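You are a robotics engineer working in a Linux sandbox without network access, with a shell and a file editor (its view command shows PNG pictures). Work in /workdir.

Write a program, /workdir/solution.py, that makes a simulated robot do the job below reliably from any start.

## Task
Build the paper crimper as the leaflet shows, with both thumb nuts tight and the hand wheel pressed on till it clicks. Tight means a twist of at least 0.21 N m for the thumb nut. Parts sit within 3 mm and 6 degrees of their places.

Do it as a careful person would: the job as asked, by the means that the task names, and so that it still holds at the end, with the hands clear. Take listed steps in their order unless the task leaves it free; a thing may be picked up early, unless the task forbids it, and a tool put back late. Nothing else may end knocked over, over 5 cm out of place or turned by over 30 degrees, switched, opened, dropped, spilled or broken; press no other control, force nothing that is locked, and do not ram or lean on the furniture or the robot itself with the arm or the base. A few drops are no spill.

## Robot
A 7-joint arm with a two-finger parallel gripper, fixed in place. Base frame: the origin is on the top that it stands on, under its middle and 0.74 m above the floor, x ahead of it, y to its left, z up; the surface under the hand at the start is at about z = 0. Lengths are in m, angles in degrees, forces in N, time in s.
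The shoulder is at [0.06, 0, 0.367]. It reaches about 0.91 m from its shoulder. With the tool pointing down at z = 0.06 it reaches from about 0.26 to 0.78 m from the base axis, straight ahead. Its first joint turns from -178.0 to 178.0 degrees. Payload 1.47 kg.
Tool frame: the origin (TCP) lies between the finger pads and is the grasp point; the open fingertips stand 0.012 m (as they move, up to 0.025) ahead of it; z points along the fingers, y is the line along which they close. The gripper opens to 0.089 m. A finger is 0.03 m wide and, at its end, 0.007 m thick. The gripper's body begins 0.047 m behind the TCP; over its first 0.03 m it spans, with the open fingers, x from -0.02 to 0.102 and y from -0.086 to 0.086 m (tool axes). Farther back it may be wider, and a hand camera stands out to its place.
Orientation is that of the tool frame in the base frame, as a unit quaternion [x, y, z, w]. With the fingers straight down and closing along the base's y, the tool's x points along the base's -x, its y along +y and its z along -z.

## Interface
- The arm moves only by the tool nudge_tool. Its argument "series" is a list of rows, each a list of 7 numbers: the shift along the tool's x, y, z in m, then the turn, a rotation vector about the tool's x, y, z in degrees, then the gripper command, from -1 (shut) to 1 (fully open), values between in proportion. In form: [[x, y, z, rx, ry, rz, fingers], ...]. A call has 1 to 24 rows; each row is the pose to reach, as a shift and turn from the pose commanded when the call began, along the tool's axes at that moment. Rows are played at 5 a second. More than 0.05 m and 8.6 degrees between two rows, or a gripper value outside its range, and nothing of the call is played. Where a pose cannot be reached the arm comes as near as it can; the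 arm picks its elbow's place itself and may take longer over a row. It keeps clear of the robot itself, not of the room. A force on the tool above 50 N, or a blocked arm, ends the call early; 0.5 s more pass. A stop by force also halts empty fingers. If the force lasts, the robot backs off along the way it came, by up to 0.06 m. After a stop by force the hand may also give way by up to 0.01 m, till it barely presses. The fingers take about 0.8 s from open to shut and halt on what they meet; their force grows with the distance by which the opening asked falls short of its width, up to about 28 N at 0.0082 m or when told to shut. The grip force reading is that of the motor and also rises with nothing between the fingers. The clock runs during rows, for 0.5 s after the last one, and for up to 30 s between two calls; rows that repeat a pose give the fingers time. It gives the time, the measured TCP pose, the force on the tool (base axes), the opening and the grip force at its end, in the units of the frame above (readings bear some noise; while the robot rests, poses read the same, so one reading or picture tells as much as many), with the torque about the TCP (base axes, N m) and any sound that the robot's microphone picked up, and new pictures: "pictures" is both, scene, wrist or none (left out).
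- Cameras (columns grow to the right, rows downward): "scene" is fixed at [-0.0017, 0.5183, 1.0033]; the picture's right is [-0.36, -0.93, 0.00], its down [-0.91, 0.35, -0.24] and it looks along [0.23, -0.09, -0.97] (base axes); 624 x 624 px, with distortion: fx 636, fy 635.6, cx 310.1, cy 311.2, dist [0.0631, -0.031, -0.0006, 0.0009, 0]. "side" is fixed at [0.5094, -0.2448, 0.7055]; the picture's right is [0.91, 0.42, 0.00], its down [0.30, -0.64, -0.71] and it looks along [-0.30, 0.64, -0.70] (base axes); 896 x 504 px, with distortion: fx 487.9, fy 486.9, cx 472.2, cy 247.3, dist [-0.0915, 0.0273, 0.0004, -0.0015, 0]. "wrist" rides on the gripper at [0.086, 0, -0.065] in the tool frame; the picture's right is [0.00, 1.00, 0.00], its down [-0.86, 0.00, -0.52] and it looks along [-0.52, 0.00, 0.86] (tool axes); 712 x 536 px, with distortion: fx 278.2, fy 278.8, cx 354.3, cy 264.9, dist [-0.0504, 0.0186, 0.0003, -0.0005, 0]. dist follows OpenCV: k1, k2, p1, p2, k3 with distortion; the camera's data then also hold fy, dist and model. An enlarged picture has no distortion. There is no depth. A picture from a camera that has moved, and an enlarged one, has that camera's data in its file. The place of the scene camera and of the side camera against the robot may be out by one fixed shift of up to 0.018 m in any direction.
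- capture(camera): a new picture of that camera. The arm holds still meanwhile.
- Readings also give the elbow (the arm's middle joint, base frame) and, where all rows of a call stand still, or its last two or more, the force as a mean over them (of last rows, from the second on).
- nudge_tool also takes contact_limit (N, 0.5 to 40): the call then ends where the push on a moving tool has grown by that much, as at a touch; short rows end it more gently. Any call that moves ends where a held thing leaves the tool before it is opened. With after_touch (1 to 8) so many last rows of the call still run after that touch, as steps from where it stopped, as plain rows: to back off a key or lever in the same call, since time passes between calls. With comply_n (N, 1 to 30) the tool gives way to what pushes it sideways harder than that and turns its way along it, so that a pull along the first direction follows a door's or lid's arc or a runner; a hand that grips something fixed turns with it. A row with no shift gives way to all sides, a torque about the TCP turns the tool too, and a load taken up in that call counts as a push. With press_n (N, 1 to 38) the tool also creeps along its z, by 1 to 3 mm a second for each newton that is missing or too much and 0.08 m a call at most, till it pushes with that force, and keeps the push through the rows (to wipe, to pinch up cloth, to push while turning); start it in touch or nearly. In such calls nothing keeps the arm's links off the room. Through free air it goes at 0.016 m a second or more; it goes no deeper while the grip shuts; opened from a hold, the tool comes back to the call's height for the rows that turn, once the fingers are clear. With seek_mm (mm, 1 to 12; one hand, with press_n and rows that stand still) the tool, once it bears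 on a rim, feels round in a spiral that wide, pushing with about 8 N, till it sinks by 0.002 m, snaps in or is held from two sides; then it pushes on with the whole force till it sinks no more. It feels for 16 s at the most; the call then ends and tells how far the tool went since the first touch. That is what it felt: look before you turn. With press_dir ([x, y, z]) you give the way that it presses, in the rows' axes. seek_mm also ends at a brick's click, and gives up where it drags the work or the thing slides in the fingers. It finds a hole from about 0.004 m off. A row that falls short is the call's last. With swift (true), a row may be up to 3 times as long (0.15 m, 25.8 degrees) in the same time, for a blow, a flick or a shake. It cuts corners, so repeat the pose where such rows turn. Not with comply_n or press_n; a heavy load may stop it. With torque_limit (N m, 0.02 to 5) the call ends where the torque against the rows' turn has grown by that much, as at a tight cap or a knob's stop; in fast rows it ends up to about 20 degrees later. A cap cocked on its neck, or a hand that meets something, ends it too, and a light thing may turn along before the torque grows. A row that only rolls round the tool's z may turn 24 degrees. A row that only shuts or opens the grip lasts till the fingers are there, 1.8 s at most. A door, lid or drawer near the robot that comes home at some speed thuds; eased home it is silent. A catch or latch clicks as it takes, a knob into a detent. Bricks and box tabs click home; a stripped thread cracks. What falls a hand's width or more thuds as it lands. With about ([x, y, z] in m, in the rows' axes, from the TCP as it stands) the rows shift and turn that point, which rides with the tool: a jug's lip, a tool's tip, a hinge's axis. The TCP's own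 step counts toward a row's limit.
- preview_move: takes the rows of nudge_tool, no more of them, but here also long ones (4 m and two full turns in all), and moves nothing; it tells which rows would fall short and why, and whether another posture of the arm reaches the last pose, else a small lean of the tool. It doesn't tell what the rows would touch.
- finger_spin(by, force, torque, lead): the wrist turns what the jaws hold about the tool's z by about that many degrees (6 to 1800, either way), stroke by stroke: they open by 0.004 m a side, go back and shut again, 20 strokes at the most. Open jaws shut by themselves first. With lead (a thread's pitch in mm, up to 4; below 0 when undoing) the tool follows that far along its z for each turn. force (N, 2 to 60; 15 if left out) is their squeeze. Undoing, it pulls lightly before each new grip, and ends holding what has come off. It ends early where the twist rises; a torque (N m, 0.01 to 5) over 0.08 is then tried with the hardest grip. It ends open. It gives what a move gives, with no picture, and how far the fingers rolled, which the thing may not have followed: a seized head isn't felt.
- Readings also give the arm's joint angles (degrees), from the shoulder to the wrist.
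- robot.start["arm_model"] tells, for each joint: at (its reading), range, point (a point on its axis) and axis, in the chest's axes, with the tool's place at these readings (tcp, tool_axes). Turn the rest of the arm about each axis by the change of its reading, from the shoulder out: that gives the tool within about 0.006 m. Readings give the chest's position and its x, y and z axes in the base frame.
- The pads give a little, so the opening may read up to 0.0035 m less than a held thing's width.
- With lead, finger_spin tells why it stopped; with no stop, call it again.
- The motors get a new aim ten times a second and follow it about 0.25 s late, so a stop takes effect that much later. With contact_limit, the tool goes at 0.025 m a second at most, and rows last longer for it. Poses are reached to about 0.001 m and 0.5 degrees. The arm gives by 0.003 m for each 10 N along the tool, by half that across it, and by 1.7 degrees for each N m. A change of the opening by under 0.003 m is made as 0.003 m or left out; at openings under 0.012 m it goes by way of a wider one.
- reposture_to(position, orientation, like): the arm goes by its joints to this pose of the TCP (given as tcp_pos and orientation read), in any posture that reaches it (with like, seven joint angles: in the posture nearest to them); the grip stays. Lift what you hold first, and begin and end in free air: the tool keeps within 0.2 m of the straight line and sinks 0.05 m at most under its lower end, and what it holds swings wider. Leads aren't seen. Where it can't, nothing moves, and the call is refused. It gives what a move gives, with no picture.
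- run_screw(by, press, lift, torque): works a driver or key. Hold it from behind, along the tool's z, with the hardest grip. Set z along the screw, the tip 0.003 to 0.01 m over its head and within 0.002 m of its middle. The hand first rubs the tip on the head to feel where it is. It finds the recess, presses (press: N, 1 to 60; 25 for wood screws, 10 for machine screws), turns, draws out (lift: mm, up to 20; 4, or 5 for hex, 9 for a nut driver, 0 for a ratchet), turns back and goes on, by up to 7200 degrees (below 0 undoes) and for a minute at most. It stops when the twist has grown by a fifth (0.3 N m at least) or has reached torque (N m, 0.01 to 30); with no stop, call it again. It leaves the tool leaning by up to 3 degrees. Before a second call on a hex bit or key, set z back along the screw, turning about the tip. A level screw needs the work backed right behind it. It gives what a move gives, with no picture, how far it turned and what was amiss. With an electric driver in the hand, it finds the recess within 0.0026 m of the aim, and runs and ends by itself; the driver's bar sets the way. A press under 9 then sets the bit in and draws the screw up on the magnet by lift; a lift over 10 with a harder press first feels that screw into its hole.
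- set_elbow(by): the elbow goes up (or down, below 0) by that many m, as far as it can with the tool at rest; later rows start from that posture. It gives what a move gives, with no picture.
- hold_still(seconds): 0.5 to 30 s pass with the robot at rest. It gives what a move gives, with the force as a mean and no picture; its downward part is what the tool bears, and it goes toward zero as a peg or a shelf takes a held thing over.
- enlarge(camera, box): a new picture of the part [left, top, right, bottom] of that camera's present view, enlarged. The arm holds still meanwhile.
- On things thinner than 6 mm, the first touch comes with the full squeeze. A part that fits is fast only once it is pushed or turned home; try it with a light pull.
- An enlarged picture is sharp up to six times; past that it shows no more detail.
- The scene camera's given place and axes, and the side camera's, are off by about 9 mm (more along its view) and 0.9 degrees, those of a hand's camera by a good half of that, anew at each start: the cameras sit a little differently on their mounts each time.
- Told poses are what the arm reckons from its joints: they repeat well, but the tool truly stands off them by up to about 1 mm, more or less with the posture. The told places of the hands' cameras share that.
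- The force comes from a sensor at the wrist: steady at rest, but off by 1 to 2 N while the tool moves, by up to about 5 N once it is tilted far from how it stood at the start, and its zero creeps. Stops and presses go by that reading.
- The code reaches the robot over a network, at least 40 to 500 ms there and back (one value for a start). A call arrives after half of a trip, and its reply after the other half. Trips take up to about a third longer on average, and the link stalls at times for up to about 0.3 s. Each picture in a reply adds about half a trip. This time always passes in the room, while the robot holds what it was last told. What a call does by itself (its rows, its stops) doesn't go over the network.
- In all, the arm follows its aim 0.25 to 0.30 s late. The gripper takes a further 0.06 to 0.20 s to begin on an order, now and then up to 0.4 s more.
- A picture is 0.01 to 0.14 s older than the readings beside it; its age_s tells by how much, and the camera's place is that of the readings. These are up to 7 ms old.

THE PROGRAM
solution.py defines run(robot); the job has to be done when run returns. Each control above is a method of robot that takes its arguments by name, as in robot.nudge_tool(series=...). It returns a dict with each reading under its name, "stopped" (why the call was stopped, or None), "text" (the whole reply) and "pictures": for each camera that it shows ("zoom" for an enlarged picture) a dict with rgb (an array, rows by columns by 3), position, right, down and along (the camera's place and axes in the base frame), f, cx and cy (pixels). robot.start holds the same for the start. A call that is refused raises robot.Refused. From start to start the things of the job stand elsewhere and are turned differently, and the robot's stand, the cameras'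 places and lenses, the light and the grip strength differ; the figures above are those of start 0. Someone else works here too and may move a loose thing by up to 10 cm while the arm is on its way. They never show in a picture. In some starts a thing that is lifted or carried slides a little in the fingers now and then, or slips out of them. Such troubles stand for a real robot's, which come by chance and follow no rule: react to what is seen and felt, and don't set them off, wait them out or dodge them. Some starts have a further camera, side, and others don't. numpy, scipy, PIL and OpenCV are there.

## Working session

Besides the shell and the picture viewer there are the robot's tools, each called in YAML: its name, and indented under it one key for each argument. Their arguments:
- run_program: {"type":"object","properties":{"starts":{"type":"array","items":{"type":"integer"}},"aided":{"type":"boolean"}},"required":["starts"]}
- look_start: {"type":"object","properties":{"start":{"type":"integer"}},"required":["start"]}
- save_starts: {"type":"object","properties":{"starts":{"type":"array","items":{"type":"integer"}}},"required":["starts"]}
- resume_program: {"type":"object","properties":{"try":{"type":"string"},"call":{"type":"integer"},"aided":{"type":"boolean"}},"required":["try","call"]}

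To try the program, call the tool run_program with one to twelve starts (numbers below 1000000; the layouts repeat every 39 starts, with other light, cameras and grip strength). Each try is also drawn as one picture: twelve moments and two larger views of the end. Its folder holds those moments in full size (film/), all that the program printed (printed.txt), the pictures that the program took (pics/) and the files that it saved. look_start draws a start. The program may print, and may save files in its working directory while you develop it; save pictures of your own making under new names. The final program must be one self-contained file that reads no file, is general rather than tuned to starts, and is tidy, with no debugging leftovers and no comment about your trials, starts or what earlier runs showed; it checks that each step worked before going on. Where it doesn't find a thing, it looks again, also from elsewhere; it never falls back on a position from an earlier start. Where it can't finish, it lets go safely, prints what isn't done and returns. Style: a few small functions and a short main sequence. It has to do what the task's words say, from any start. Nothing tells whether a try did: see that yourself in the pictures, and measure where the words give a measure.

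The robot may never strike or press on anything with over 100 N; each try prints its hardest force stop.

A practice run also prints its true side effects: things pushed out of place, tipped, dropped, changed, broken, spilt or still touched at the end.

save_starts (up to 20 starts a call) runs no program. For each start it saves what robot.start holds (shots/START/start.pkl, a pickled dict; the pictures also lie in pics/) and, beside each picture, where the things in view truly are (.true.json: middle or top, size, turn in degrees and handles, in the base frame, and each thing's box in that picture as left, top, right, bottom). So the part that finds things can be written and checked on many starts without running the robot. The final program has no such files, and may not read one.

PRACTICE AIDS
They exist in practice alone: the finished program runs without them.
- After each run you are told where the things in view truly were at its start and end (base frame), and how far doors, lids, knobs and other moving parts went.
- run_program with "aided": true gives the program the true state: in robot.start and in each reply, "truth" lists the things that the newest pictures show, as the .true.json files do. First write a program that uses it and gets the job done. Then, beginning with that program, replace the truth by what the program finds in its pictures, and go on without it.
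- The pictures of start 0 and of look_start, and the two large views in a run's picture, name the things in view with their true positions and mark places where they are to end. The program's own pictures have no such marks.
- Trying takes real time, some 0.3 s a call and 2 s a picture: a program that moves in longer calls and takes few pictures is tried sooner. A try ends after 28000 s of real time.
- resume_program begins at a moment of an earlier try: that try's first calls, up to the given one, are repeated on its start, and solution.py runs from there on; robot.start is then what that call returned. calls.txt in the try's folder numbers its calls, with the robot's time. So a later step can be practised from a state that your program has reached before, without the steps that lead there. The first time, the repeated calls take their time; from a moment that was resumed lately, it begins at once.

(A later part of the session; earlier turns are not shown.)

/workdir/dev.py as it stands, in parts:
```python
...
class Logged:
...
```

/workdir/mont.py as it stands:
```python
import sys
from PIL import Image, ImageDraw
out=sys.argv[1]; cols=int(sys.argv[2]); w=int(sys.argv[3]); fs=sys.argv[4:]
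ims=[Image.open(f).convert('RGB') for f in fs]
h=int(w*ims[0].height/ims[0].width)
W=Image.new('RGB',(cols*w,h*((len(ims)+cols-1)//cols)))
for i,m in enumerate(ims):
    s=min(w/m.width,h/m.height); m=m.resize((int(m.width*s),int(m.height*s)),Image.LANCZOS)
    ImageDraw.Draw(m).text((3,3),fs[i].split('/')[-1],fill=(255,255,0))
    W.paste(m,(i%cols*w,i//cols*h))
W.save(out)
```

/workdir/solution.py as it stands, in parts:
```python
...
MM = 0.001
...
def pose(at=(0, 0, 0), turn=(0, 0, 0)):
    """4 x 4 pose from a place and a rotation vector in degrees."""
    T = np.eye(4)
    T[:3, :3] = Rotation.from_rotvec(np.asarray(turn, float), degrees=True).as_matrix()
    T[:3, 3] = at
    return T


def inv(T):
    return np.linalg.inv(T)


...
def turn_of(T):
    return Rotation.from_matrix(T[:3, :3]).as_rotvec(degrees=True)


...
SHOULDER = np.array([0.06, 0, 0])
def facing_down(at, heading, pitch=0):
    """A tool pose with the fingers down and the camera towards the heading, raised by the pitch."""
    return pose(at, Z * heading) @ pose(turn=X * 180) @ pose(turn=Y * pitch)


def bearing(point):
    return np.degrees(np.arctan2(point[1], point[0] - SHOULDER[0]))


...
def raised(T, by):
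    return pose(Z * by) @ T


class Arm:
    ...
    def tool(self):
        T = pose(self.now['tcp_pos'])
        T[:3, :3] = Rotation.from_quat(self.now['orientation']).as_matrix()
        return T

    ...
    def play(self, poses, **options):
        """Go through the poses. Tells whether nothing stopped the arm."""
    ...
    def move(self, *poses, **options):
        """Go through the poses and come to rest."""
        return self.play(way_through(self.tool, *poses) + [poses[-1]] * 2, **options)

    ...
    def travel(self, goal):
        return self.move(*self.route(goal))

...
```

View /workdir/pics/a.png

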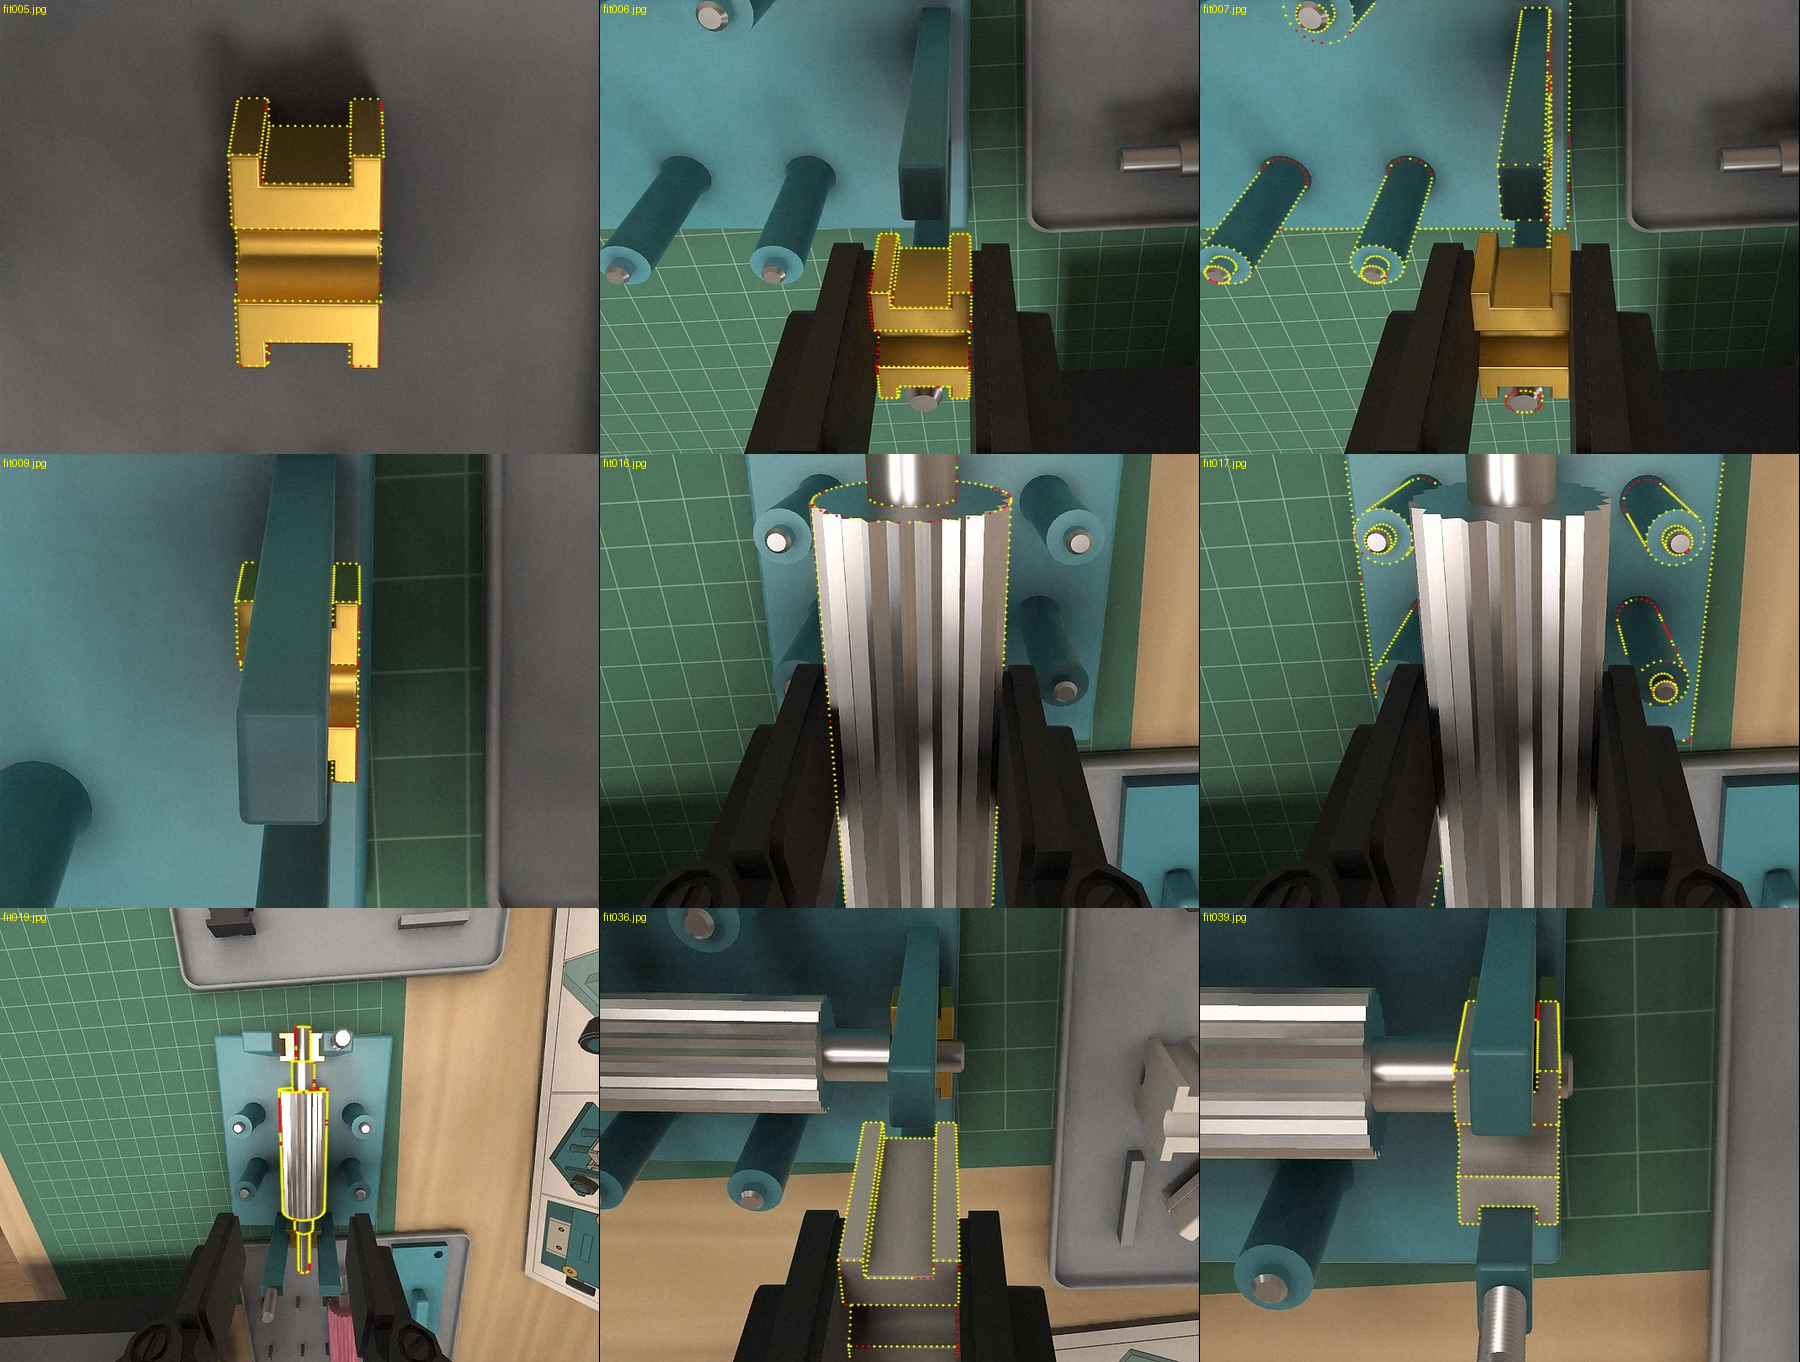

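```bash
cd /workdir; cat > x2.py <<'EOF'

def run(robot):
    arm=Arm(robot); rng=np.random.default_rng(1); arm.asked=0.02
    for p,h in (([.236,.254,.18],0),([.246,.414,.18],180)):
        arm.travel(facing_down(p,h))
        for dz,gain,n in ((2.5,1,1),(2.5,.6,1),(5,1,1),(3,1,2)):
            E=[]
            for k in range(8):
                arm.move(facing_down(np.array(p)+np.r_[rng.uniform(-1,1,2),3]*MM,h)); arm.move(raised(arm.tool,-.003))
                es=[]
                for j in range(3):
                    T=arm.tool; e=(np.array(p)-T[:3,3])*[1,1,0]*gain-Z*dz*MM
                    arm.play([pose(e*(i+1)/n)@T for i in range(n)]+[pose(e)@T]*2)
                    es+=list((arm.tool[:2,3]-p[:2])*1000)
                    es.append(np.linalg.norm(turn_of(inv(T)@arm.tool)))
                E.append(es)
            print(p,dz,gain,n,'rms',np.sqrt(np.mean(np.square(E),0)).round(2),'max',np.abs(E).max(0).round(2))
EOF
cat src/[1-4]*.py x2.py > solution.py
```

```text
(no output)
```

run_program:
  starts: [0]
  aided: true

```text
start 0: the program ran to its end; ended at 451 s after 324 calls; force stops 0; side effects: none; picture: runs/012_start0/film.png
truly, at the start (base frame, m): crimper frame middle [0.242, 0.335, 0.065], turned -94.0 degrees; brass saddle middle [0.2, 0.63, 0.012], turned -90.0 degrees; brass saddle middle [0.27, 0.51, 0.012], turned -90.0 degrees; white spacer middle [0.27, 0.69, 0.022], turned -90.0 degrees; white spacer middle [0.27, 0.57, 0.022], turned -90.0 degrees; black keeper middle [0.2, 0.51, 0.013], turned -90.0 degrees; black keeper middle [0.2, 0.69, 0.013], turned -90.0 degrees; drive roller middle [0.201, 0.084, 0.022], turned 180.0 degrees; top roller middle [0.274, 0.095, 0.022], turned 180.0 degrees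; feed table middle [0.359, 0.568, 0.022], turned 54.0 degrees; feed table middle [0.112, 0.712, 0.017], turned 45.0 degrees; crimper bridge middle [0.36, 0.117, 0.018], turned -90.0 degrees; thumb nut middle [0.27, 0.63, 0.012], turned 180.0 degrees; thumb nut middle [0.2, 0.57, 0.012], turned 180.0 degrees; hand wheel middle [0.358, -0.014, 0.029], turned 180.0 degrees; bearing tray middle [0.28, 0.6, 0.006], turned -90.0 degrees
truly, at the end (base frame, m): crimper frame middle [0.242, 0.335, 0.065], turned -94.0 degrees; brass saddle middle [0.2, 0.63, 0.012], turned -90.0 degrees; brass saddle middle [0.27, 0.51, 0.012], turned -90.0 degrees; white spacer middle [0.27, 0.69, 0.022], turned -90.0 degrees; white spacer middle [0.27, 0.57, 0.022], turned -90.0 degrees; black keeper middle [0.2, 0.51, 0.013], turned -90.0 degrees; black keeper middle [0.2, 0.69, 0.013], turned -90.0 degrees; drive roller middle [0.201, 0.084, 0.022], turned 180.0 degrees; top roller middle [0.274, 0.095, 0.022], turned 180.0 degrees; feed table middle [0.359, 0.568, 0.022], turned 54.0 degrees; feed table middle [0.112, 0.712, 0.017], turned 45.0 degrees; crimper bridge middle [0.36, 0.117, 0.018], turned -90.0 degrees; thumb nut middle [0.27, 0.63, 0.012], turned 180.0 degrees; thumb nut middle [0.2, 0.57, 0.012], turned 180.0 degrees; hand wheel middle [0.358, -0.014, 0.029], turned 180.0 degrees; bearing tray middle [0.28, 0.6, 0.006], turned -90.0 degrees
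[0.236, 0.254, 0.18] 2.5 1 1 rms [0.21 0.33 0.04 0.25 0.44 0.07 0.39 0.47 0.08] max [0.4  0.5  0.11 0.6  0.9  0.11 0.7  0.9  0.11]
[0.236, 0.254, 0.18] 2.5 0.6 1 rms [0.42 0.63 0.06 0.3  0.57 0.06 0.39 0.29 0.07] max [0.9  0.8  0.11 0.5  0.9  0.11 0.7  0.5  0.11]
[0.236, 0.254, 0.18] 5 1 1 rms [0.41 0.36 0.   0.49 0.22 0.   0.47 0.32 0.  ] max [0.8 0.5 0.  0.9 0.4 0.  0.8 0.7 0. ]
[0.236, 0.254, 0.18] 3 1 2 rms [0.5  0.36 0.04 0.42 0.35 0.   0.46 0.43 0.  ] max [1.1  0.7  0.11 0.6  0.7  0.   0.9  0.6  0.  ]
[0.246, 0.414, 0.18] 2.5 1 1 rms [0.41 0.44 0.04 0.53 0.35 0.   0.31 0.49 0.  ] max [0.7  0.9  0.11 0.7  0.6  0.   0.5  0.7  0.  ]
[0.246, 0.414, 0.18] 2.5 0.6 1 rms [0.3  0.46 0.2  0.34 0.36 0.   0.25 0.51 0.  ] max [0.5  0.8  0.57 0.6  0.7  0.   0.4  1.   0.  ]
[0.246, 0.414, 0.18] 5 1 1 rms [0.45 0.34 0.   0.45 0.46 0.   0.34 0.37 0.  ] max [0.8 0.7 0.  0.9 0.9 0.  0.5 0.6 0. ]
[0.246, 0.414, 0.18] 3 1 2 rms [0.2  0.41 0.   0.26 0.5  0.04 0.46 0.46 0.  ] max [0.4  0.9  0.   0.6  1.   0.11 0.9  0.8  0.  ]
```

```bash
cd /workdir; cat > x3.py <<'EOF'

def run(robot):
    robot=Logged(robot); arm=Arm(robot)
    bs=[-25,5,35,65,95]
    for b in (bs if bearing(arm.tool[:3,3])<35 else bs[::-1]):
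        T=pose(SHOULDER,Z*b)@facing_down([0.42,-0.07,0.33],90,15)
        arm.travel(T)
        robot.enlarge(camera='wrist',box=[110,0,602,370])
EOF
cat src/[1-4]*.py dev.py x3.py > solution.py
```

```text
(no output)
```

run_program:
  starts: [47,70,41,44,45,49,53,54,61,69,73,77]
  aided: true

```text
start 47: the program ran to its end; ended at 18 s after 11 calls; force stops 0; side effects: none; picture: runs/013_start47/film.png
truly, at the start (base frame, m): crimper frame middle [0.398, 0.079, 0.065], turned -129.0 degrees; brass saddle middle [0.587, 0.304, 0.012], turned -135.0 degrees; brass saddle middle [0.552, 0.17, 0.012], turned -135.0 degrees; white spacer middle [0.679, 0.297, 0.022], turned -135.0 degrees; white spacer middle [0.594, 0.212, 0.022], turned -135.0 degrees; black keeper middle [0.502, 0.219, 0.013], turned -135.0 degrees; black keeper middle [0.629, 0.346, 0.013], turned -135.0 degrees; drive roller middle [0.196, -0.081, 0.022], turned 134.0 degrees; top roller middle [0.254, -0.126, 0.022], turned 134.0 degrees; feed table middle [0.572, 0.392, 0.017], turned 59.0 degrees; feed table middle [0.625, 0.119, 0.022], turned -106.0 degrees; crimper bridge middle [0.33, -0.173, 0.018], turned -136.0 degrees; thumb nut middle [0.636, 0.255, 0.012], turned 135.0 degrees; thumb nut middle [0.544, 0.262, 0.012], turned 135.0 degrees; hand wheel middle [0.234, -0.262, 0.029], turned 134.0 degrees; bearing tray middle [0.622, 0.226, 0.006], turned -135.0 degrees
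truly, at the end (base frame, m): crimper frame middle [0.398, 0.079, 0.065], turned -129.0 degrees; brass saddle middle [0.587, 0.304, 0.012], turned -135.0 degrees; brass saddle middle [0.552, 0.17, 0.012], turned -135.0 degrees; white spacer middle [0.679, 0.297, 0.022], turned -135.0 degrees; white spacer middle [0.594, 0.212, 0.022], turned -135.0 degrees; black keeper middle [0.502, 0.219, 0.013], turned -135.0 degrees; black keeper middle [0.629, 0.346, 0.013], turned -135.0 degrees; drive roller middle [0.196, -0.081, 0.022], turned 134.0 degrees; top roller middle [0.254, -0.126, 0.022], turned 134.0 degrees; feed table middle [0.572, 0.392, 0.017], turned 59.0 degrees; feed table middle [0.625, 0.119, 0.022], turned -106.0 degrees; crimper bridge middle [0.33, -0.173, 0.018], turned -136.0 degrees; thumb nut middle [0.636, 0.255, 0.012], turned 135.0 degrees; thumb nut middle [0.544, 0.262, 0.012], turned 135.0 degrees; hand wheel middle [0.234, -0.262, 0.029], turned 134.0 degrees

start 70: the program ran to its end; ended at 22 s after 11 calls; force stops 0; side effects: none; picture: runs/013_start70/film.png
truly, at the start (base frame, m): crimper frame middle [0.407, 0.089, 0.065], turned -138.0 degrees; brass saddle middle [0.587, 0.304, 0.012], turned -135.0 degrees; brass saddle middle [0.552, 0.17, 0.012], turned -135.0 degrees; white spacer middle [0.679, 0.297, 0.022], turned -135.0 degrees; white spacer middle [0.594, 0.212, 0.022], turned -135.0 degrees; black keeper middle [0.502, 0.219, 0.013], turned -135.0 degrees; black keeper middle [0.629, 0.346, 0.013], turned -135.0 degrees; drive roller middle [0.201, -0.083, 0.022], turned 135.0 degrees; top roller middle [0.261, -0.127, 0.022], turned 135.0 degrees; feed table middle [0.764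, 0.219, 0.022], turned 114.0 degrees; feed table middle [0.662, 0.165, 0.022], turned 71.0 degrees; crimper bridge middle [0.337, -0.172, 0.018], turned -135.0 degrees; thumb nut middle [0.636, 0.255, 0.012], turned 135.0 degrees; thumb nut middle [0.544, 0.262, 0.012], turned 135.0 degrees; hand wheel middle [0.244, -0.263, 0.029], turned 135.0 degrees; crimper leaflet middle [0.643, -0.137, 0.133], turned -139.0 degrees
truly, at the end (base frame, m): crimper frame middle [0.407, 0.089, 0.065], turned -138.0 degrees; brass saddle middle [0.587, 0.304, 0.012], turned -135.0 degrees; brass saddle middle [0.552, 0.17, 0.012], turned -135.0 degrees; white spacer middle [0.679, 0.297, 0.022], turned -135.0 degrees; white spacer middle [0.594, 0.212, 0.022], turned -135.0 degrees; black keeper middle [0.502, 0.219, 0.013], turned -135.0 degrees; black keeper middle [0.629, 0.346, 0.013], turned -135.0 degrees; drive roller middle [0.201, -0.083, 0.022], turned 135.0 degrees; top roller middle [0.261, -0.127, 0.022], turned 135.0 degrees; feed table middle [0.764, 0.219, 0.022], turned 114.0 degrees; feed table middle [0.662, 0.165, 0.022], turned 71.0 degrees; crimper bridge middle [0.337, -0.172, 0.018], turned -135.0 degrees; thumb nut middle [0.636, 0.255, 0.012], turned 135.0 degrees; thumb nut middle [0.544, 0.262, 0.012], turned 135.0 degrees; hand wheel middle [0.244, -0.263, 0.029], turned 135.0 degrees

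start 41: the program ran to its end; ended at 19 s after 10 calls; force stops 0; side effects: none; picture: runs/013_start41/film.png
truly, at the start (base frame, m): crimper frame middle [0.245, 0.334, 0.065], turned -94.0 degrees; brass saddle middle [0.2, 0.628, 0.012], turned -90.0 degrees; brass saddle middle [0.269, 0.507, 0.012], turned -90.0 degrees; white spacer middle [0.27, 0.687, 0.022], turned -90.0 degrees; white spacer middle [0.269, 0.567, 0.022], turned -90.0 degrees; black keeper middle [0.199, 0.508, 0.013], turned -90.0 degrees; black keeper middle [0.2, 0.688, 0.013], turned -90.0 degrees; drive roller middle [0.201, 0.084, 0.022], turned 180.0 degrees; top roller middle [0.274, 0.095, 0.022], turned 180.0 degrees; feed table middle [0.184, 0.766, 0.017], turned 104.0 degrees; feed table middle [0.348, 0.504, 0.022], turned -108.0 degrees; crimper bridge middle [0.36, 0.117, 0.018], turned -90.0 degrees; thumb nut middle [0.27, 0.627, 0.012], turned 180.0 degrees; thumb nut middle [0.199, 0.568, 0.012], turned 180.0 degrees; hand wheel middle [0.358, -0.014, 0.029], turned 180.0 degrees; crimper leaflet middle [0.556, 0.351, 0.133], turned -92.0 degrees
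truly, at the end (base frame, m): crimper frame middle [0.245, 0.334, 0.065], turned -94.0 degrees; brass saddle middle [0.2, 0.628, 0.012], turned -90.0 degrees; brass saddle middle [0.269, 0.507, 0.012], turned -90.0 degrees; white spacer middle [0.27, 0.687, 0.022], turned -90.0 degrees; white spacer middle [0.269, 0.567, 0.022], turned -90.0 degrees; black keeper middle [0.199, 0.508, 0.013], turned -90.0 degrees; black keeper middle [0.2, 0.688, 0.013], turned -90.0 degrees; drive roller middle [0.201, 0.084, 0.022], turned 180.0 degrees; top roller middle [0.274, 0.095, 0.022], turned 180.0 degrees; feed table middle [0.184, 0.766, 0.017], turned 104.0 degrees; feed table middle [0.348, 0.504, 0.022], turned -108.0 degrees; crimper bridge middle [0.36, 0.117, 0.018], turned -90.0 degrees; thumb nut middle [0.27, 0.627, 0.012], turned 180.0 degrees; thumb nut middle [0.199, 0.568, 0.012], turned 180.0 degrees; hand wheel middle [0.358, -0.014, 0.029], turned 180.0 degrees; cream napkin middle [0.313, -0.181, 0.028], its own corners [[0.417, -0.133, 0.015], [0.416, -0.205, 0.005], [0.216, -0.249, 0.049], [0.282, -0.107, 0.005]], 28% lying open

start 44: the program ran to its end; ended at 16 s after 10 calls; force stops 0; side effects: none; picture: runs/013_start44/film.png
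truly, at the start (base frame, m): crimper frame middle [0.229, 0.249, 0.065], turned -94.0 degrees; brass saddle middle [0.2, 0.53, 0.012], turned -90.0 degrees; brass saddle middle [0.27, 0.41, 0.012], turned -90.0 degrees; white spacer middle [0.27, 0.59, 0.022], turned -90.0 degrees; white spacer middle [0.27, 0.47, 0.022], turned -90.0 degrees; black keeper middle [0.2, 0.41, 0.013], turned -90.0 degrees; black keeper middle [0.2, 0.59, 0.013], turned -90.0 degrees; drive roller middle [0.205, -0.011, 0.022], turned 179.0 degrees; top roller middle [0.278, -0.001, 0.022], turned 179.0 degrees; feed table middle [0.159, 0.662, 0.017], turned -16.0 degrees; feed table middle [0.398, 0.577, 0.022], turned 71.0 degrees; crimper bridge middle [0.365, 0.019, 0.018], turned -91.0 degrees; thumb nut middle [0.27, 0.53, 0.012], turned 180.0 degrees; thumb nut middle [0.2, 0.47, 0.012], turned 180.0 degrees; hand wheel middle [0.36, -0.112, 0.029], turned 179.0 degrees; bearing tray middle [0.28, 0.5, 0.006], turned -90.0 degrees
truly, at the end (base frame, m): crimper frame middle [0.229, 0.249, 0.065], turned -94.0 degrees; brass saddle middle [0.2, 0.53, 0.012], turned -90.0 degrees; brass saddle middle [0.27, 0.41, 0.012], turned -90.0 degrees; white spacer middle [0.27, 0.59, 0.022], turned -90.0 degrees; white spacer middle [0.27, 0.47, 0.022], turned -90.0 degrees; black keeper middle [0.2, 0.41, 0.013], turned -90.0 degrees; black keeper middle [0.2, 0.59, 0.013], turned -90.0 degrees; drive roller middle [0.205, -0.011, 0.022], turned 179.0 degrees; top roller middle [0.278, -0.001, 0.022], turned 179.0 degrees; feed table middle [0.159, 0.662, 0.017], turned -16.0 degrees; feed table middle [0.398, 0.577, 0.022], turned 71.0 degrees; crimper bridge middle [0.365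, 0.019, 0.018], turned -91.0 degrees; thumb nut middle [0.27, 0.53, 0.012], turned 180.0 degrees; thumb nut middle [0.2, 0.47, 0.012], turned 180.0 degrees; hand wheel middle [0.36, -0.112, 0.029], turned 179.0 degrees; linen tub middle [0.35, -0.27, 0.035], turned -90.0 degrees

start 45: the program ran to its end; ended at 14 s after 10 calls; force stops 0; side effects: none; picture: runs/013_start45/film.png
truly, at the start (base frame, m): crimper frame middle [0.248, 0.237, 0.065], turned -91.0 degrees; brass saddle middle [0.21, 0.535, 0.012], turned -90.0 degrees; brass saddle middle [0.281, 0.415, 0.012], turned -90.0 degrees; white spacer middle [0.28, 0.595, 0.022], turned -90.0 degrees; white spacer middle [0.28, 0.475, 0.022], turned -90.0 degrees; black keeper middle [0.211, 0.415, 0.013], turned -90.0 degrees; black keeper middle [0.21, 0.595, 0.013], turned -90.0 degrees; drive roller middle [0.202, -0.02, 0.022], turned -180.0 degrees; top roller middle [0.275, -0.008, 0.022], turned -180.0 degrees; feed table middle [0.435, 0.608, 0.019], turned 174.0 degrees; feed table middle [0.36, 0.44, 0.022], turned -90.0 degrees; crimper bridge middle [0.361, 0.014, 0.018], turned -90.0 degrees; thumb nut middle [0.28, 0.535, 0.012], turned -180.0 degrees; thumb nut middle [0.21, 0.475, 0.012], turned -180.0 degrees; hand wheel middle [0.36, -0.117, 0.029], turned -180.0 degrees
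truly, at the end (base frame, m): crimper frame middle [0.248, 0.237, 0.065], turned -91.0 degrees; brass saddle middle [0.21, 0.535, 0.012], turned -90.0 degrees; brass saddle middle [0.281, 0.415, 0.012], turned -90.0 degrees; white spacer middle [0.28, 0.595, 0.022], turned -90.0 degrees; white spacer middle [0.28, 0.475, 0.022], turned -90.0 degrees; black keeper middle [0.211, 0.415, 0.013], turned -90.0 degrees; black keeper middle [0.21, 0.595, 0.013], turned -90.0 degrees; drive roller middle [0.202, -0.02, 0.022], turned -180.0 degrees; top roller middle [0.275, -0.008, 0.022], turned -180.0 degrees; feed table middle [0.435, 0.608, 0.019], turned 174.0 degrees; feed table middle [0.36, 0.44, 0.022], turned -90.0 degrees; crimper bridge middle [0.361, 0.014, 0.018], turned -90.0 degrees; thumb nut middle [0.28, 0.535, 0.012], turned -180.0 degrees; thumb nut middle [0.21, 0.475, 0.012], turned -180.0 degrees; hand wheel middle [0.36, -0.117, 0.029], turned -180.0 degrees; linen tub middle [0.35, -0.27, 0.035], turned -90.0 degrees

start 49: the program ran to its end; ended at 14 s after 10 calls; force stops 0; side effects: none; picture: runs/013_start49/film.png
truly, at the start (base frame, m): crimper frame middle [0.243, 0.344, 0.065], turned -83.0 degrees; brass saddle middle [0.2, 0.63, 0.012], turned -90.0 degrees; brass saddle middle [0.27, 0.51, 0.012], turned -90.0 degrees; white spacer middle [0.27, 0.69, 0.022], turned -90.0 degrees; white spacer middle [0.27, 0.57, 0.022], turned -90.0 degrees; black keeper middle [0.2, 0.51, 0.013], turned -90.0 degrees; black keeper middle [0.2, 0.69, 0.013], turned -90.0 degrees; drive roller middle [0.201, 0.084, 0.022], turned 180.0 degrees; top roller middle [0.274, 0.095, 0.022], turned 180.0 degrees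; feed table middle [0.412, 0.681, 0.02], turned -87.0 degrees; feed table middle [0.35, 0.535, 0.022], turned -90.0 degrees; crimper bridge middle [0.36, 0.117, 0.018], turned -90.0 degrees; thumb nut middle [0.27, 0.63, 0.012], turned 180.0 degrees; thumb nut middle [0.2, 0.57, 0.012], turned 180.0 degrees; hand wheel middle [0.358, -0.014, 0.029], turned 180.0 degrees; bearing tray middle [0.28, 0.6, 0.006], turned -90.0 degrees
truly, at the end (base frame, m): crimper frame middle [0.243, 0.344, 0.065], turned -83.0 degrees; brass saddle middle [0.2, 0.63, 0.012], turned -90.0 degrees; brass saddle middle [0.27, 0.51, 0.012], turned -90.0 degrees; white spacer middle [0.27, 0.69, 0.022], turned -90.0 degrees; white spacer middle [0.27, 0.57, 0.022], turned -90.0 degrees; black keeper middle [0.2, 0.51, 0.013], turned -90.0 degrees; black keeper middle [0.2, 0.69, 0.013], turned -90.0 degrees; drive roller middle [0.201, 0.084, 0.022], turned 180.0 degrees; top roller middle [0.274, 0.095, 0.022], turned 180.0 degrees; feed table middle [0.412, 0.681, 0.02], turned -87.0 degrees; feed table middle [0.35, 0.535, 0.022], turned -90.0 degrees; crimper bridge middle [0.36, 0.117, 0.018], turned -90.0 degrees; thumb nut middle [0.27, 0.63, 0.012], turned 180.0 degrees; thumb nut middle [0.2, 0.57, 0.012], turned 180.0 degrees; hand wheel middle [0.358, -0.014, 0.029], turned 180.0 degrees; cream napkin middle [0.313, -0.181, 0.028], its own corners [[0.417, -0.133, 0.015], [0.416, -0.205, 0.005], [0.216, -0.249, 0.049], [0.282, -0.107, 0.005]], 28% lying open

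start 53: the program ran to its end; ended at 15 s after 10 calls; force stops 0; side effects: none; picture: runs/013_start53/film.png
truly, at the start (base frame, m): crimper frame middle [0.263, 0.241, 0.065], turned -90.0 degrees; brass saddle middle [0.2, 0.53, 0.012], turned -90.0 degrees; brass saddle middle [0.27, 0.41, 0.012], turned -90.0 degrees; white spacer middle [0.27, 0.59, 0.022], turned -90.0 degrees; white spacer middle [0.27, 0.47, 0.022], turned -90.0 degrees; black keeper middle [0.2, 0.41, 0.013], turned -90.0 degrees; black keeper middle [0.2, 0.59, 0.013], turned -90.0 degrees; drive roller middle [0.202, -0.019, 0.022], turned 179.0 degrees; top roller middle [0.275, -0.009, 0.022], turned 179.0 degrees; feed table middle [0.124, 0.499, 0.017], turned -63.0 degrees; feed table middle [0.381, 0.496, 0.022], turned -88.0 degrees; crimper bridge middle [0.362, 0.012, 0.018], turned -91.0 degrees; thumb nut middle [0.27, 0.53, 0.012], turned 180.0 degrees; thumb nut middle [0.2, 0.47, 0.012], turned 180.0 degrees; hand wheel middle [0.358, -0.119, 0.029], turned 179.0 degrees; bearing tray middle [0.28, 0.5, 0.006], turned -90.0 degrees
truly, at the end (base frame, m): crimper frame middle [0.263, 0.241, 0.065], turned -90.0 degrees; brass saddle middle [0.2, 0.53, 0.012], turned -90.0 degrees; brass saddle middle [0.27, 0.41, 0.012], turned -90.0 degrees; white spacer middle [0.27, 0.59, 0.022], turned -90.0 degrees; white spacer middle [0.27, 0.47, 0.022], turned -90.0 degrees; black keeper middle [0.2, 0.41, 0.013], turned -90.0 degrees; black keeper middle [0.2, 0.59, 0.013], turned -90.0 degrees; drive roller middle [0.202, -0.019, 0.022], turned 179.0 degrees; top roller middle [0.275, -0.009, 0.022], turned 179.0 degrees; feed table middle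 [0.124, 0.499, 0.017], turned -63.0 degrees; feed table middle [0.381, 0.496, 0.022], turned -88.0 degrees; crimper bridge middle [0.362, 0.012, 0.018], turned -91.0 degrees; thumb nut middle [0.27, 0.53, 0.012], turned 180.0 degrees; thumb nut middle [0.2, 0.47, 0.012], turned 180.0 degrees; hand wheel middle [0.358, -0.119, 0.029], turned 179.0 degrees; linen tub middle [0.35, -0.27, 0.035], turned -90.0 degrees

start 54: the program ran to its end; ended at 19 s after 11 calls; force stops 0; side effects: none; picture: runs/013_start54/film.png
truly, at the start (base frame, m): crimper frame middle [0.25, 0.336, 0.065], turned -85.0 degrees; brass saddle middle [0.2, 0.63, 0.012], turned -90.0 degrees; brass saddle middle [0.27, 0.51, 0.012], turned -90.0 degrees; white spacer middle [0.27, 0.69, 0.022], turned -90.0 degrees; white spacer middle [0.27, 0.57, 0.022], turned -90.0 degrees; black keeper middle [0.2, 0.51, 0.013], turned -90.0 degrees; black keeper middle [0.2, 0.69, 0.013], turned -90.0 degrees; drive roller middle [0.201, 0.084, 0.022], turned 180.0 degrees; top roller middle [0.274, 0.095, 0.022], turned 180.0 degrees; feed table middle [0.433, 0.617, 0.018], turned 3.0 degrees; feed table middle [0.115, 0.611, 0.017], turned 160.0 degrees; crimper bridge middle [0.36, 0.117, 0.018], turned -90.0 degrees; thumb nut middle [0.27, 0.63, 0.012], turned 180.0 degrees; thumb nut middle [0.2, 0.57, 0.012], turned 180.0 degrees; hand wheel middle [0.358, -0.014, 0.029], turned 180.0 degrees; roller tray middle [0.285, 0.087, 0.01], turned -90.0 degrees
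truly, at the end (base frame, m): crimper frame middle [0.25, 0.336, 0.065], turned -85.0 degrees; brass saddle middle [0.2, 0.63, 0.012], turned -90.0 degrees; brass saddle middle [0.27, 0.51, 0.012], turned -90.0 degrees; white spacer middle [0.27, 0.69, 0.022], turned -90.0 degrees; white spacer middle [0.27, 0.57, 0.022], turned -90.0 degrees; black keeper middle [0.2, 0.51, 0.013], turned -90.0 degrees; black keeper middle [0.2, 0.69, 0.013], turned -90.0 degrees; drive roller middle [0.201, 0.084, 0.022], turned 180.0 degrees; top roller middle [0.274, 0.095, 0.022], turned 180.0 degrees; feed table middle [0.433, 0.617, 0.018], turned 3.0 degrees; feed table middle [0.115, 0.611, 0.017], turned 160.0 degrees; crimper bridge middle [0.36, 0.117, 0.018], turned -90.0 degrees; thumb nut middle [0.27, 0.63, 0.012], turned 180.0 degrees; thumb nut middle [0.2, 0.57, 0.012], turned 180.0 degrees; hand wheel middle [0.358, -0.014, 0.029], turned 180.0 degrees; bearing tray middle [0.28, 0.6, 0.006], turned -90.0 degrees

start 61: the program ran to its end; ended at 16 s after 10 calls; force stops 0; side effects: none; picture: runs/013_start61/film.png
truly, at the start (base frame, m): crimper frame middle [0.237, 0.347, 0.065], turned -93.0 degrees; brass saddle middle [0.2, 0.63, 0.012], turned -90.0 degrees; brass saddle middle [0.27, 0.51, 0.012], turned -90.0 degrees; white spacer middle [0.27, 0.69, 0.022], turned -90.0 degrees; white spacer middle [0.27, 0.57, 0.022], turned -90.0 degrees; black keeper middle [0.2, 0.51, 0.013], turned -90.0 degrees; black keeper middle [0.2, 0.69, 0.013], turned -90.0 degrees; drive roller middle [0.19, 0.092, 0.022], turned 177.0 degrees; top roller middle [0.263, 0.099, 0.022], turned 177.0 degrees; feed table middle [0.418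, 0.659, 0.02], turned -2.0 degrees; feed table middle [0.361, 0.534, 0.022], turned 91.0 degrees; crimper bridge middle [0.35, 0.117, 0.018], turned -93.0 degrees; thumb nut middle [0.27, 0.63, 0.012], turned 180.0 degrees; thumb nut middle [0.2, 0.57, 0.012], turned 180.0 degrees; hand wheel middle [0.342, -0.013, 0.029], turned 177.0 degrees
truly, at the end (base frame, m): crimper frame middle [0.237, 0.347, 0.065], turned -93.0 degrees; brass saddle middle [0.2, 0.63, 0.012], turned -90.0 degrees; brass saddle middle [0.27, 0.51, 0.012], turned -90.0 degrees; white spacer middle [0.27, 0.69, 0.022], turned -90.0 degrees; white spacer middle [0.27, 0.57, 0.022], turned -90.0 degrees; black keeper middle [0.2, 0.51, 0.013], turned -90.0 degrees; black keeper middle [0.2, 0.69, 0.013], turned -90.0 degrees; drive roller middle [0.19, 0.092, 0.022], turned 177.0 degrees; top roller middle [0.263, 0.099, 0.022], turned 177.0 degrees; feed table middle [0.418, 0.659, 0.02], turned -2.0 degrees; feed table middle [0.361, 0.534, 0.022], turned 91.0 degrees; crimper bridge middle [0.35, 0.117, 0.018], turned -93.0 degrees; thumb nut middle [0.27, 0.63, 0.012], turned 180.0 degrees; thumb nut middle [0.2, 0.57, 0.012], turned 180.0 degrees; hand wheel middle [0.342, -0.013, 0.029], turned 177.0 degrees; cream napkin middle [0.313, -0.181, 0.028], its own corners [[0.417, -0.133, 0.015], [0.416, -0.205, 0.005], [0.216, -0.249, 0.049], [0.282, -0.107, 0.005]], 28% lying open

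start 69: the program ran to its end; ended at 15 s after 10 calls; force stops 0; side effects: none; picture: runs/013_start69/film.png
truly, at the start (base frame, m): crimper frame middle [0.234, 0.342, 0.065], turned -88.0 degrees; brass saddle middle [0.215, 0.628, 0.012], turned -91.0 degrees; brass saddle middle [0.283, 0.507, 0.012], turned -91.0 degrees; white spacer middle [0.285, 0.687, 0.022], turned -91.0 degrees; white spacer middle [0.284, 0.567, 0.022], turned -91.0 degrees; black keeper middle [0.213, 0.508, 0.013], turned -91.0 degrees; black keeper middle [0.215, 0.688, 0.013], turned -91.0 degrees; drive roller middle [0.202, 0.082, 0.022], turned -178.0 degrees; top roller middle [0.274, 0.096, 0.022], turned -178.0 degrees; feed table middle [0.439, 0.678, 0.019], turned 60.0 degrees; feed table middle [0.141, 0.606, 0.01], turned -90.0 degrees; crimper bridge middle [0.359, 0.121, 0.018], turned -88.0 degrees; thumb nut middle [0.285, 0.627, 0.012], turned 179.0 degrees; thumb nut middle [0.214, 0.568, 0.012], turned 179.0 degrees; hand wheel middle [0.363, -0.009, 0.029], turned -178.0 degrees; bearing tray middle [0.294, 0.597, 0.006], turned -91.0 degrees
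truly, at the end (base frame, m): crimper frame middle [0.234, 0.342, 0.065], turned -88.0 degrees; brass saddle middle [0.215, 0.628, 0.012], turned -91.0 degrees; brass saddle middle [0.283, 0.507, 0.012], turned -91.0 degrees; white spacer middle [0.285, 0.687, 0.022], turned -91.0 degrees; white spacer middle [0.284, 0.567, 0.022], turned -91.0 degrees; black keeper middle [0.213, 0.508, 0.013], turned -91.0 degrees; black keeper middle [0.215, 0.688, 0.013], turned -91.0 degrees; drive roller middle [0.202, 0.082, 0.022], turned -178.0 degrees; top roller middle [0.274, 0.096, 0.022], turned -178.0 degrees; feed table middle [0.439, 0.678, 0.019], turned 60.0 degrees; feed table middle [0.141, 0.606, 0.01], turned -90.0 degrees; crimper bridge middle [0.359, 0.121, 0.018], turned -88.0 degrees; thumb nut middle [0.285, 0.627, 0.012], turned 179.0 degrees; thumb nut middle [0.214, 0.568, 0.012], turned 179.0 degrees; hand wheel middle [0.363, -0.009, 0.029], turned -178.0 degrees; cream napkin middle [0.313, -0.181, 0.028], its own corners [[0.417, -0.133, 0.015], [0.416, -0.205, 0.005], [0.216, -0.249, 0.049], [0.282, -0.107, 0.005]], 28% lying open

start 73: the program ran to its end; ended at 14 s after 10 calls; force stops 0; side effects: none; picture: runs/013_start73/film.png
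truly, at the start (base frame, m): crimper frame middle [0.25, 0.338, 0.065], turned -86.0 degrees; brass saddle middle [0.205, 0.633, 0.012], turned -90.0 degrees; brass saddle middle [0.275, 0.513, 0.012], turned -90.0 degrees; white spacer middle [0.275, 0.693, 0.022], turned -90.0 degrees; white spacer middle [0.275, 0.573, 0.022], turned -90.0 degrees; black keeper middle [0.205, 0.513, 0.013], turned -90.0 degrees; black keeper middle [0.205, 0.693, 0.013], turned -90.0 degrees; drive roller middle [0.201, 0.084, 0.022], turned 180.0 degrees; top roller middle [0.274, 0.095, 0.022], turned 180.0 degrees; feed table middle [0.355, 0.667, 0.022], turned -90.0 degrees; feed table middle [0.424, 0.689, 0.018], turned 90.0 degrees; crimper bridge middle [0.36, 0.117, 0.018], turned -90.0 degrees; thumb nut middle [0.275, 0.633, 0.012], turned 180.0 degrees; thumb nut middle [0.205, 0.573, 0.012], turned 180.0 degrees; hand wheel middle [0.358, -0.014, 0.029], turned 180.0 degrees; crimper leaflet middle [0.566, 0.376, 0.133], turned -92.0 degrees
truly, at the end (base frame, m): crimper frame middle [0.25, 0.338, 0.065], turned -86.0 degrees; brass saddle middle [0.205, 0.633, 0.012], turned -90.0 degrees; brass saddle middle [0.275, 0.513, 0.012], turned -90.0 degrees; white spacer middle [0.275, 0.693, 0.022], turned -90.0 degrees; white spacer middle [0.275, 0.573, 0.022], turned -90.0 degrees; black keeper middle [0.205, 0.513, 0.013], turned -90.0 degrees; black keeper middle [0.205, 0.693, 0.013], turned -90.0 degrees; drive roller middle [0.201, 0.084, 0.022], turned 180.0 degrees; top roller middle [0.274, 0.095, 0.022], turned 180.0 degrees; feed table middle [0.355, 0.667, 0.022], turned -90.0 degrees; feed table middle [0.424, 0.689, 0.018], turned 90.0 degrees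; crimper bridge middle [0.36, 0.117, 0.018], turned -90.0 degrees; thumb nut middle [0.275, 0.633, 0.012], turned 180.0 degrees; thumb nut middle [0.205, 0.573, 0.012], turned 180.0 degrees; hand wheel middle [0.358, -0.014, 0.029], turned 180.0 degrees; cream napkin middle [0.313, -0.181, 0.028], its own corners [[0.417, -0.133, 0.015], [0.416, -0.205, 0.005], [0.216, -0.249, 0.049], [0.282, -0.107, 0.005]], 28% lying open

start 77: the program ran to its end; ended at 15 s after 10 calls; force stops 0; side effects: none; picture: runs/013_start77/film.png
truly, at the start (base frame, m): crimper frame middle [0.231, 0.344, 0.065], turned -98.0 degrees; brass saddle middle [0.2, 0.63, 0.012], turned -90.0 degrees; brass saddle middle [0.27, 0.51, 0.012], turned -90.0 degrees; white spacer middle [0.27, 0.69, 0.022], turned -90.0 degrees; white spacer middle [0.27, 0.57, 0.022], turned -90.0 degrees; black keeper middle [0.2, 0.51, 0.013], turned -90.0 degrees; black keeper middle [0.2, 0.69, 0.013], turned -90.0 degrees; drive roller middle [0.201, 0.084, 0.022], turned 180.0 degrees; top roller middle [0.274, 0.095, 0.022], turned 180.0 degrees; feed table middle [0.168, 0.783, 0.01], turned -178.0 degrees; feed table middle [0.424, 0.672, 0.019], turned -4.0 degrees; crimper bridge middle [0.36, 0.117, 0.018], turned -90.0 degrees; thumb nut middle [0.27, 0.63, 0.012], turned 180.0 degrees; thumb nut middle [0.2, 0.57, 0.012], turned 180.0 degrees; hand wheel middle [0.358, -0.014, 0.029], turned 180.0 degrees
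truly, at the end (base frame, m): crimper frame middle [0.231, 0.344, 0.065], turned -98.0 degrees; brass saddle middle [0.2, 0.63, 0.012], turned -90.0 degrees; brass saddle middle [0.27, 0.51, 0.012], turned -90.0 degrees; white spacer middle [0.27, 0.69, 0.022], turned -90.0 degrees; white spacer middle [0.27, 0.57, 0.022], turned -90.0 degrees; black keeper middle [0.2, 0.51, 0.013], turned -90.0 degrees; black keeper middle [0.2, 0.69, 0.013], turned -90.0 degrees; drive roller middle [0.201, 0.084, 0.022], turned 180.0 degrees; top roller middle [0.274, 0.095, 0.022], turned 180.0 degrees; feed table middle [0.168, 0.783, 0.01], turned -178.0 degrees; feed table middle [0.424, 0.672, 0.019], turned -4.0 degrees; crimper bridge middle [0.36, 0.117, 0.018], turned -90.0 degrees; thumb nut middle [0.27, 0.63, 0.012], turned 180.0 degrees; thumb nut middle [0.2, 0.57, 0.012], turned 180.0 degrees; hand wheel middle [0.358, -0.014, 0.029], turned 180.0 degrees; cream napkin middle [0.313, -0.181, 0.028], its own corners [[0.417, -0.133, 0.015], [0.416, -0.205, 0.005], [0.216, -0.249, 0.049], [0.282, -0.107, 0.005]], 28% lying open
```

```bash
cd /workdir; ls runs/013_start41/pics; python3 mont.py pics/a.png 5 390 runs/013_start{47,44,49,77,61}/pics/*zoom.png
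```

```text
000_scene.json
000_scene.png
000_side.json
000_side.png
000_wrist.json
000_wrist.png
002_zoom.json
002_zoom.png
005_zoom.json
005_zoom.png
007_zoom.json
007_zoom.png
010_zoom.json
010_zoom.png
012_zoom.json
012_zoom.png
```

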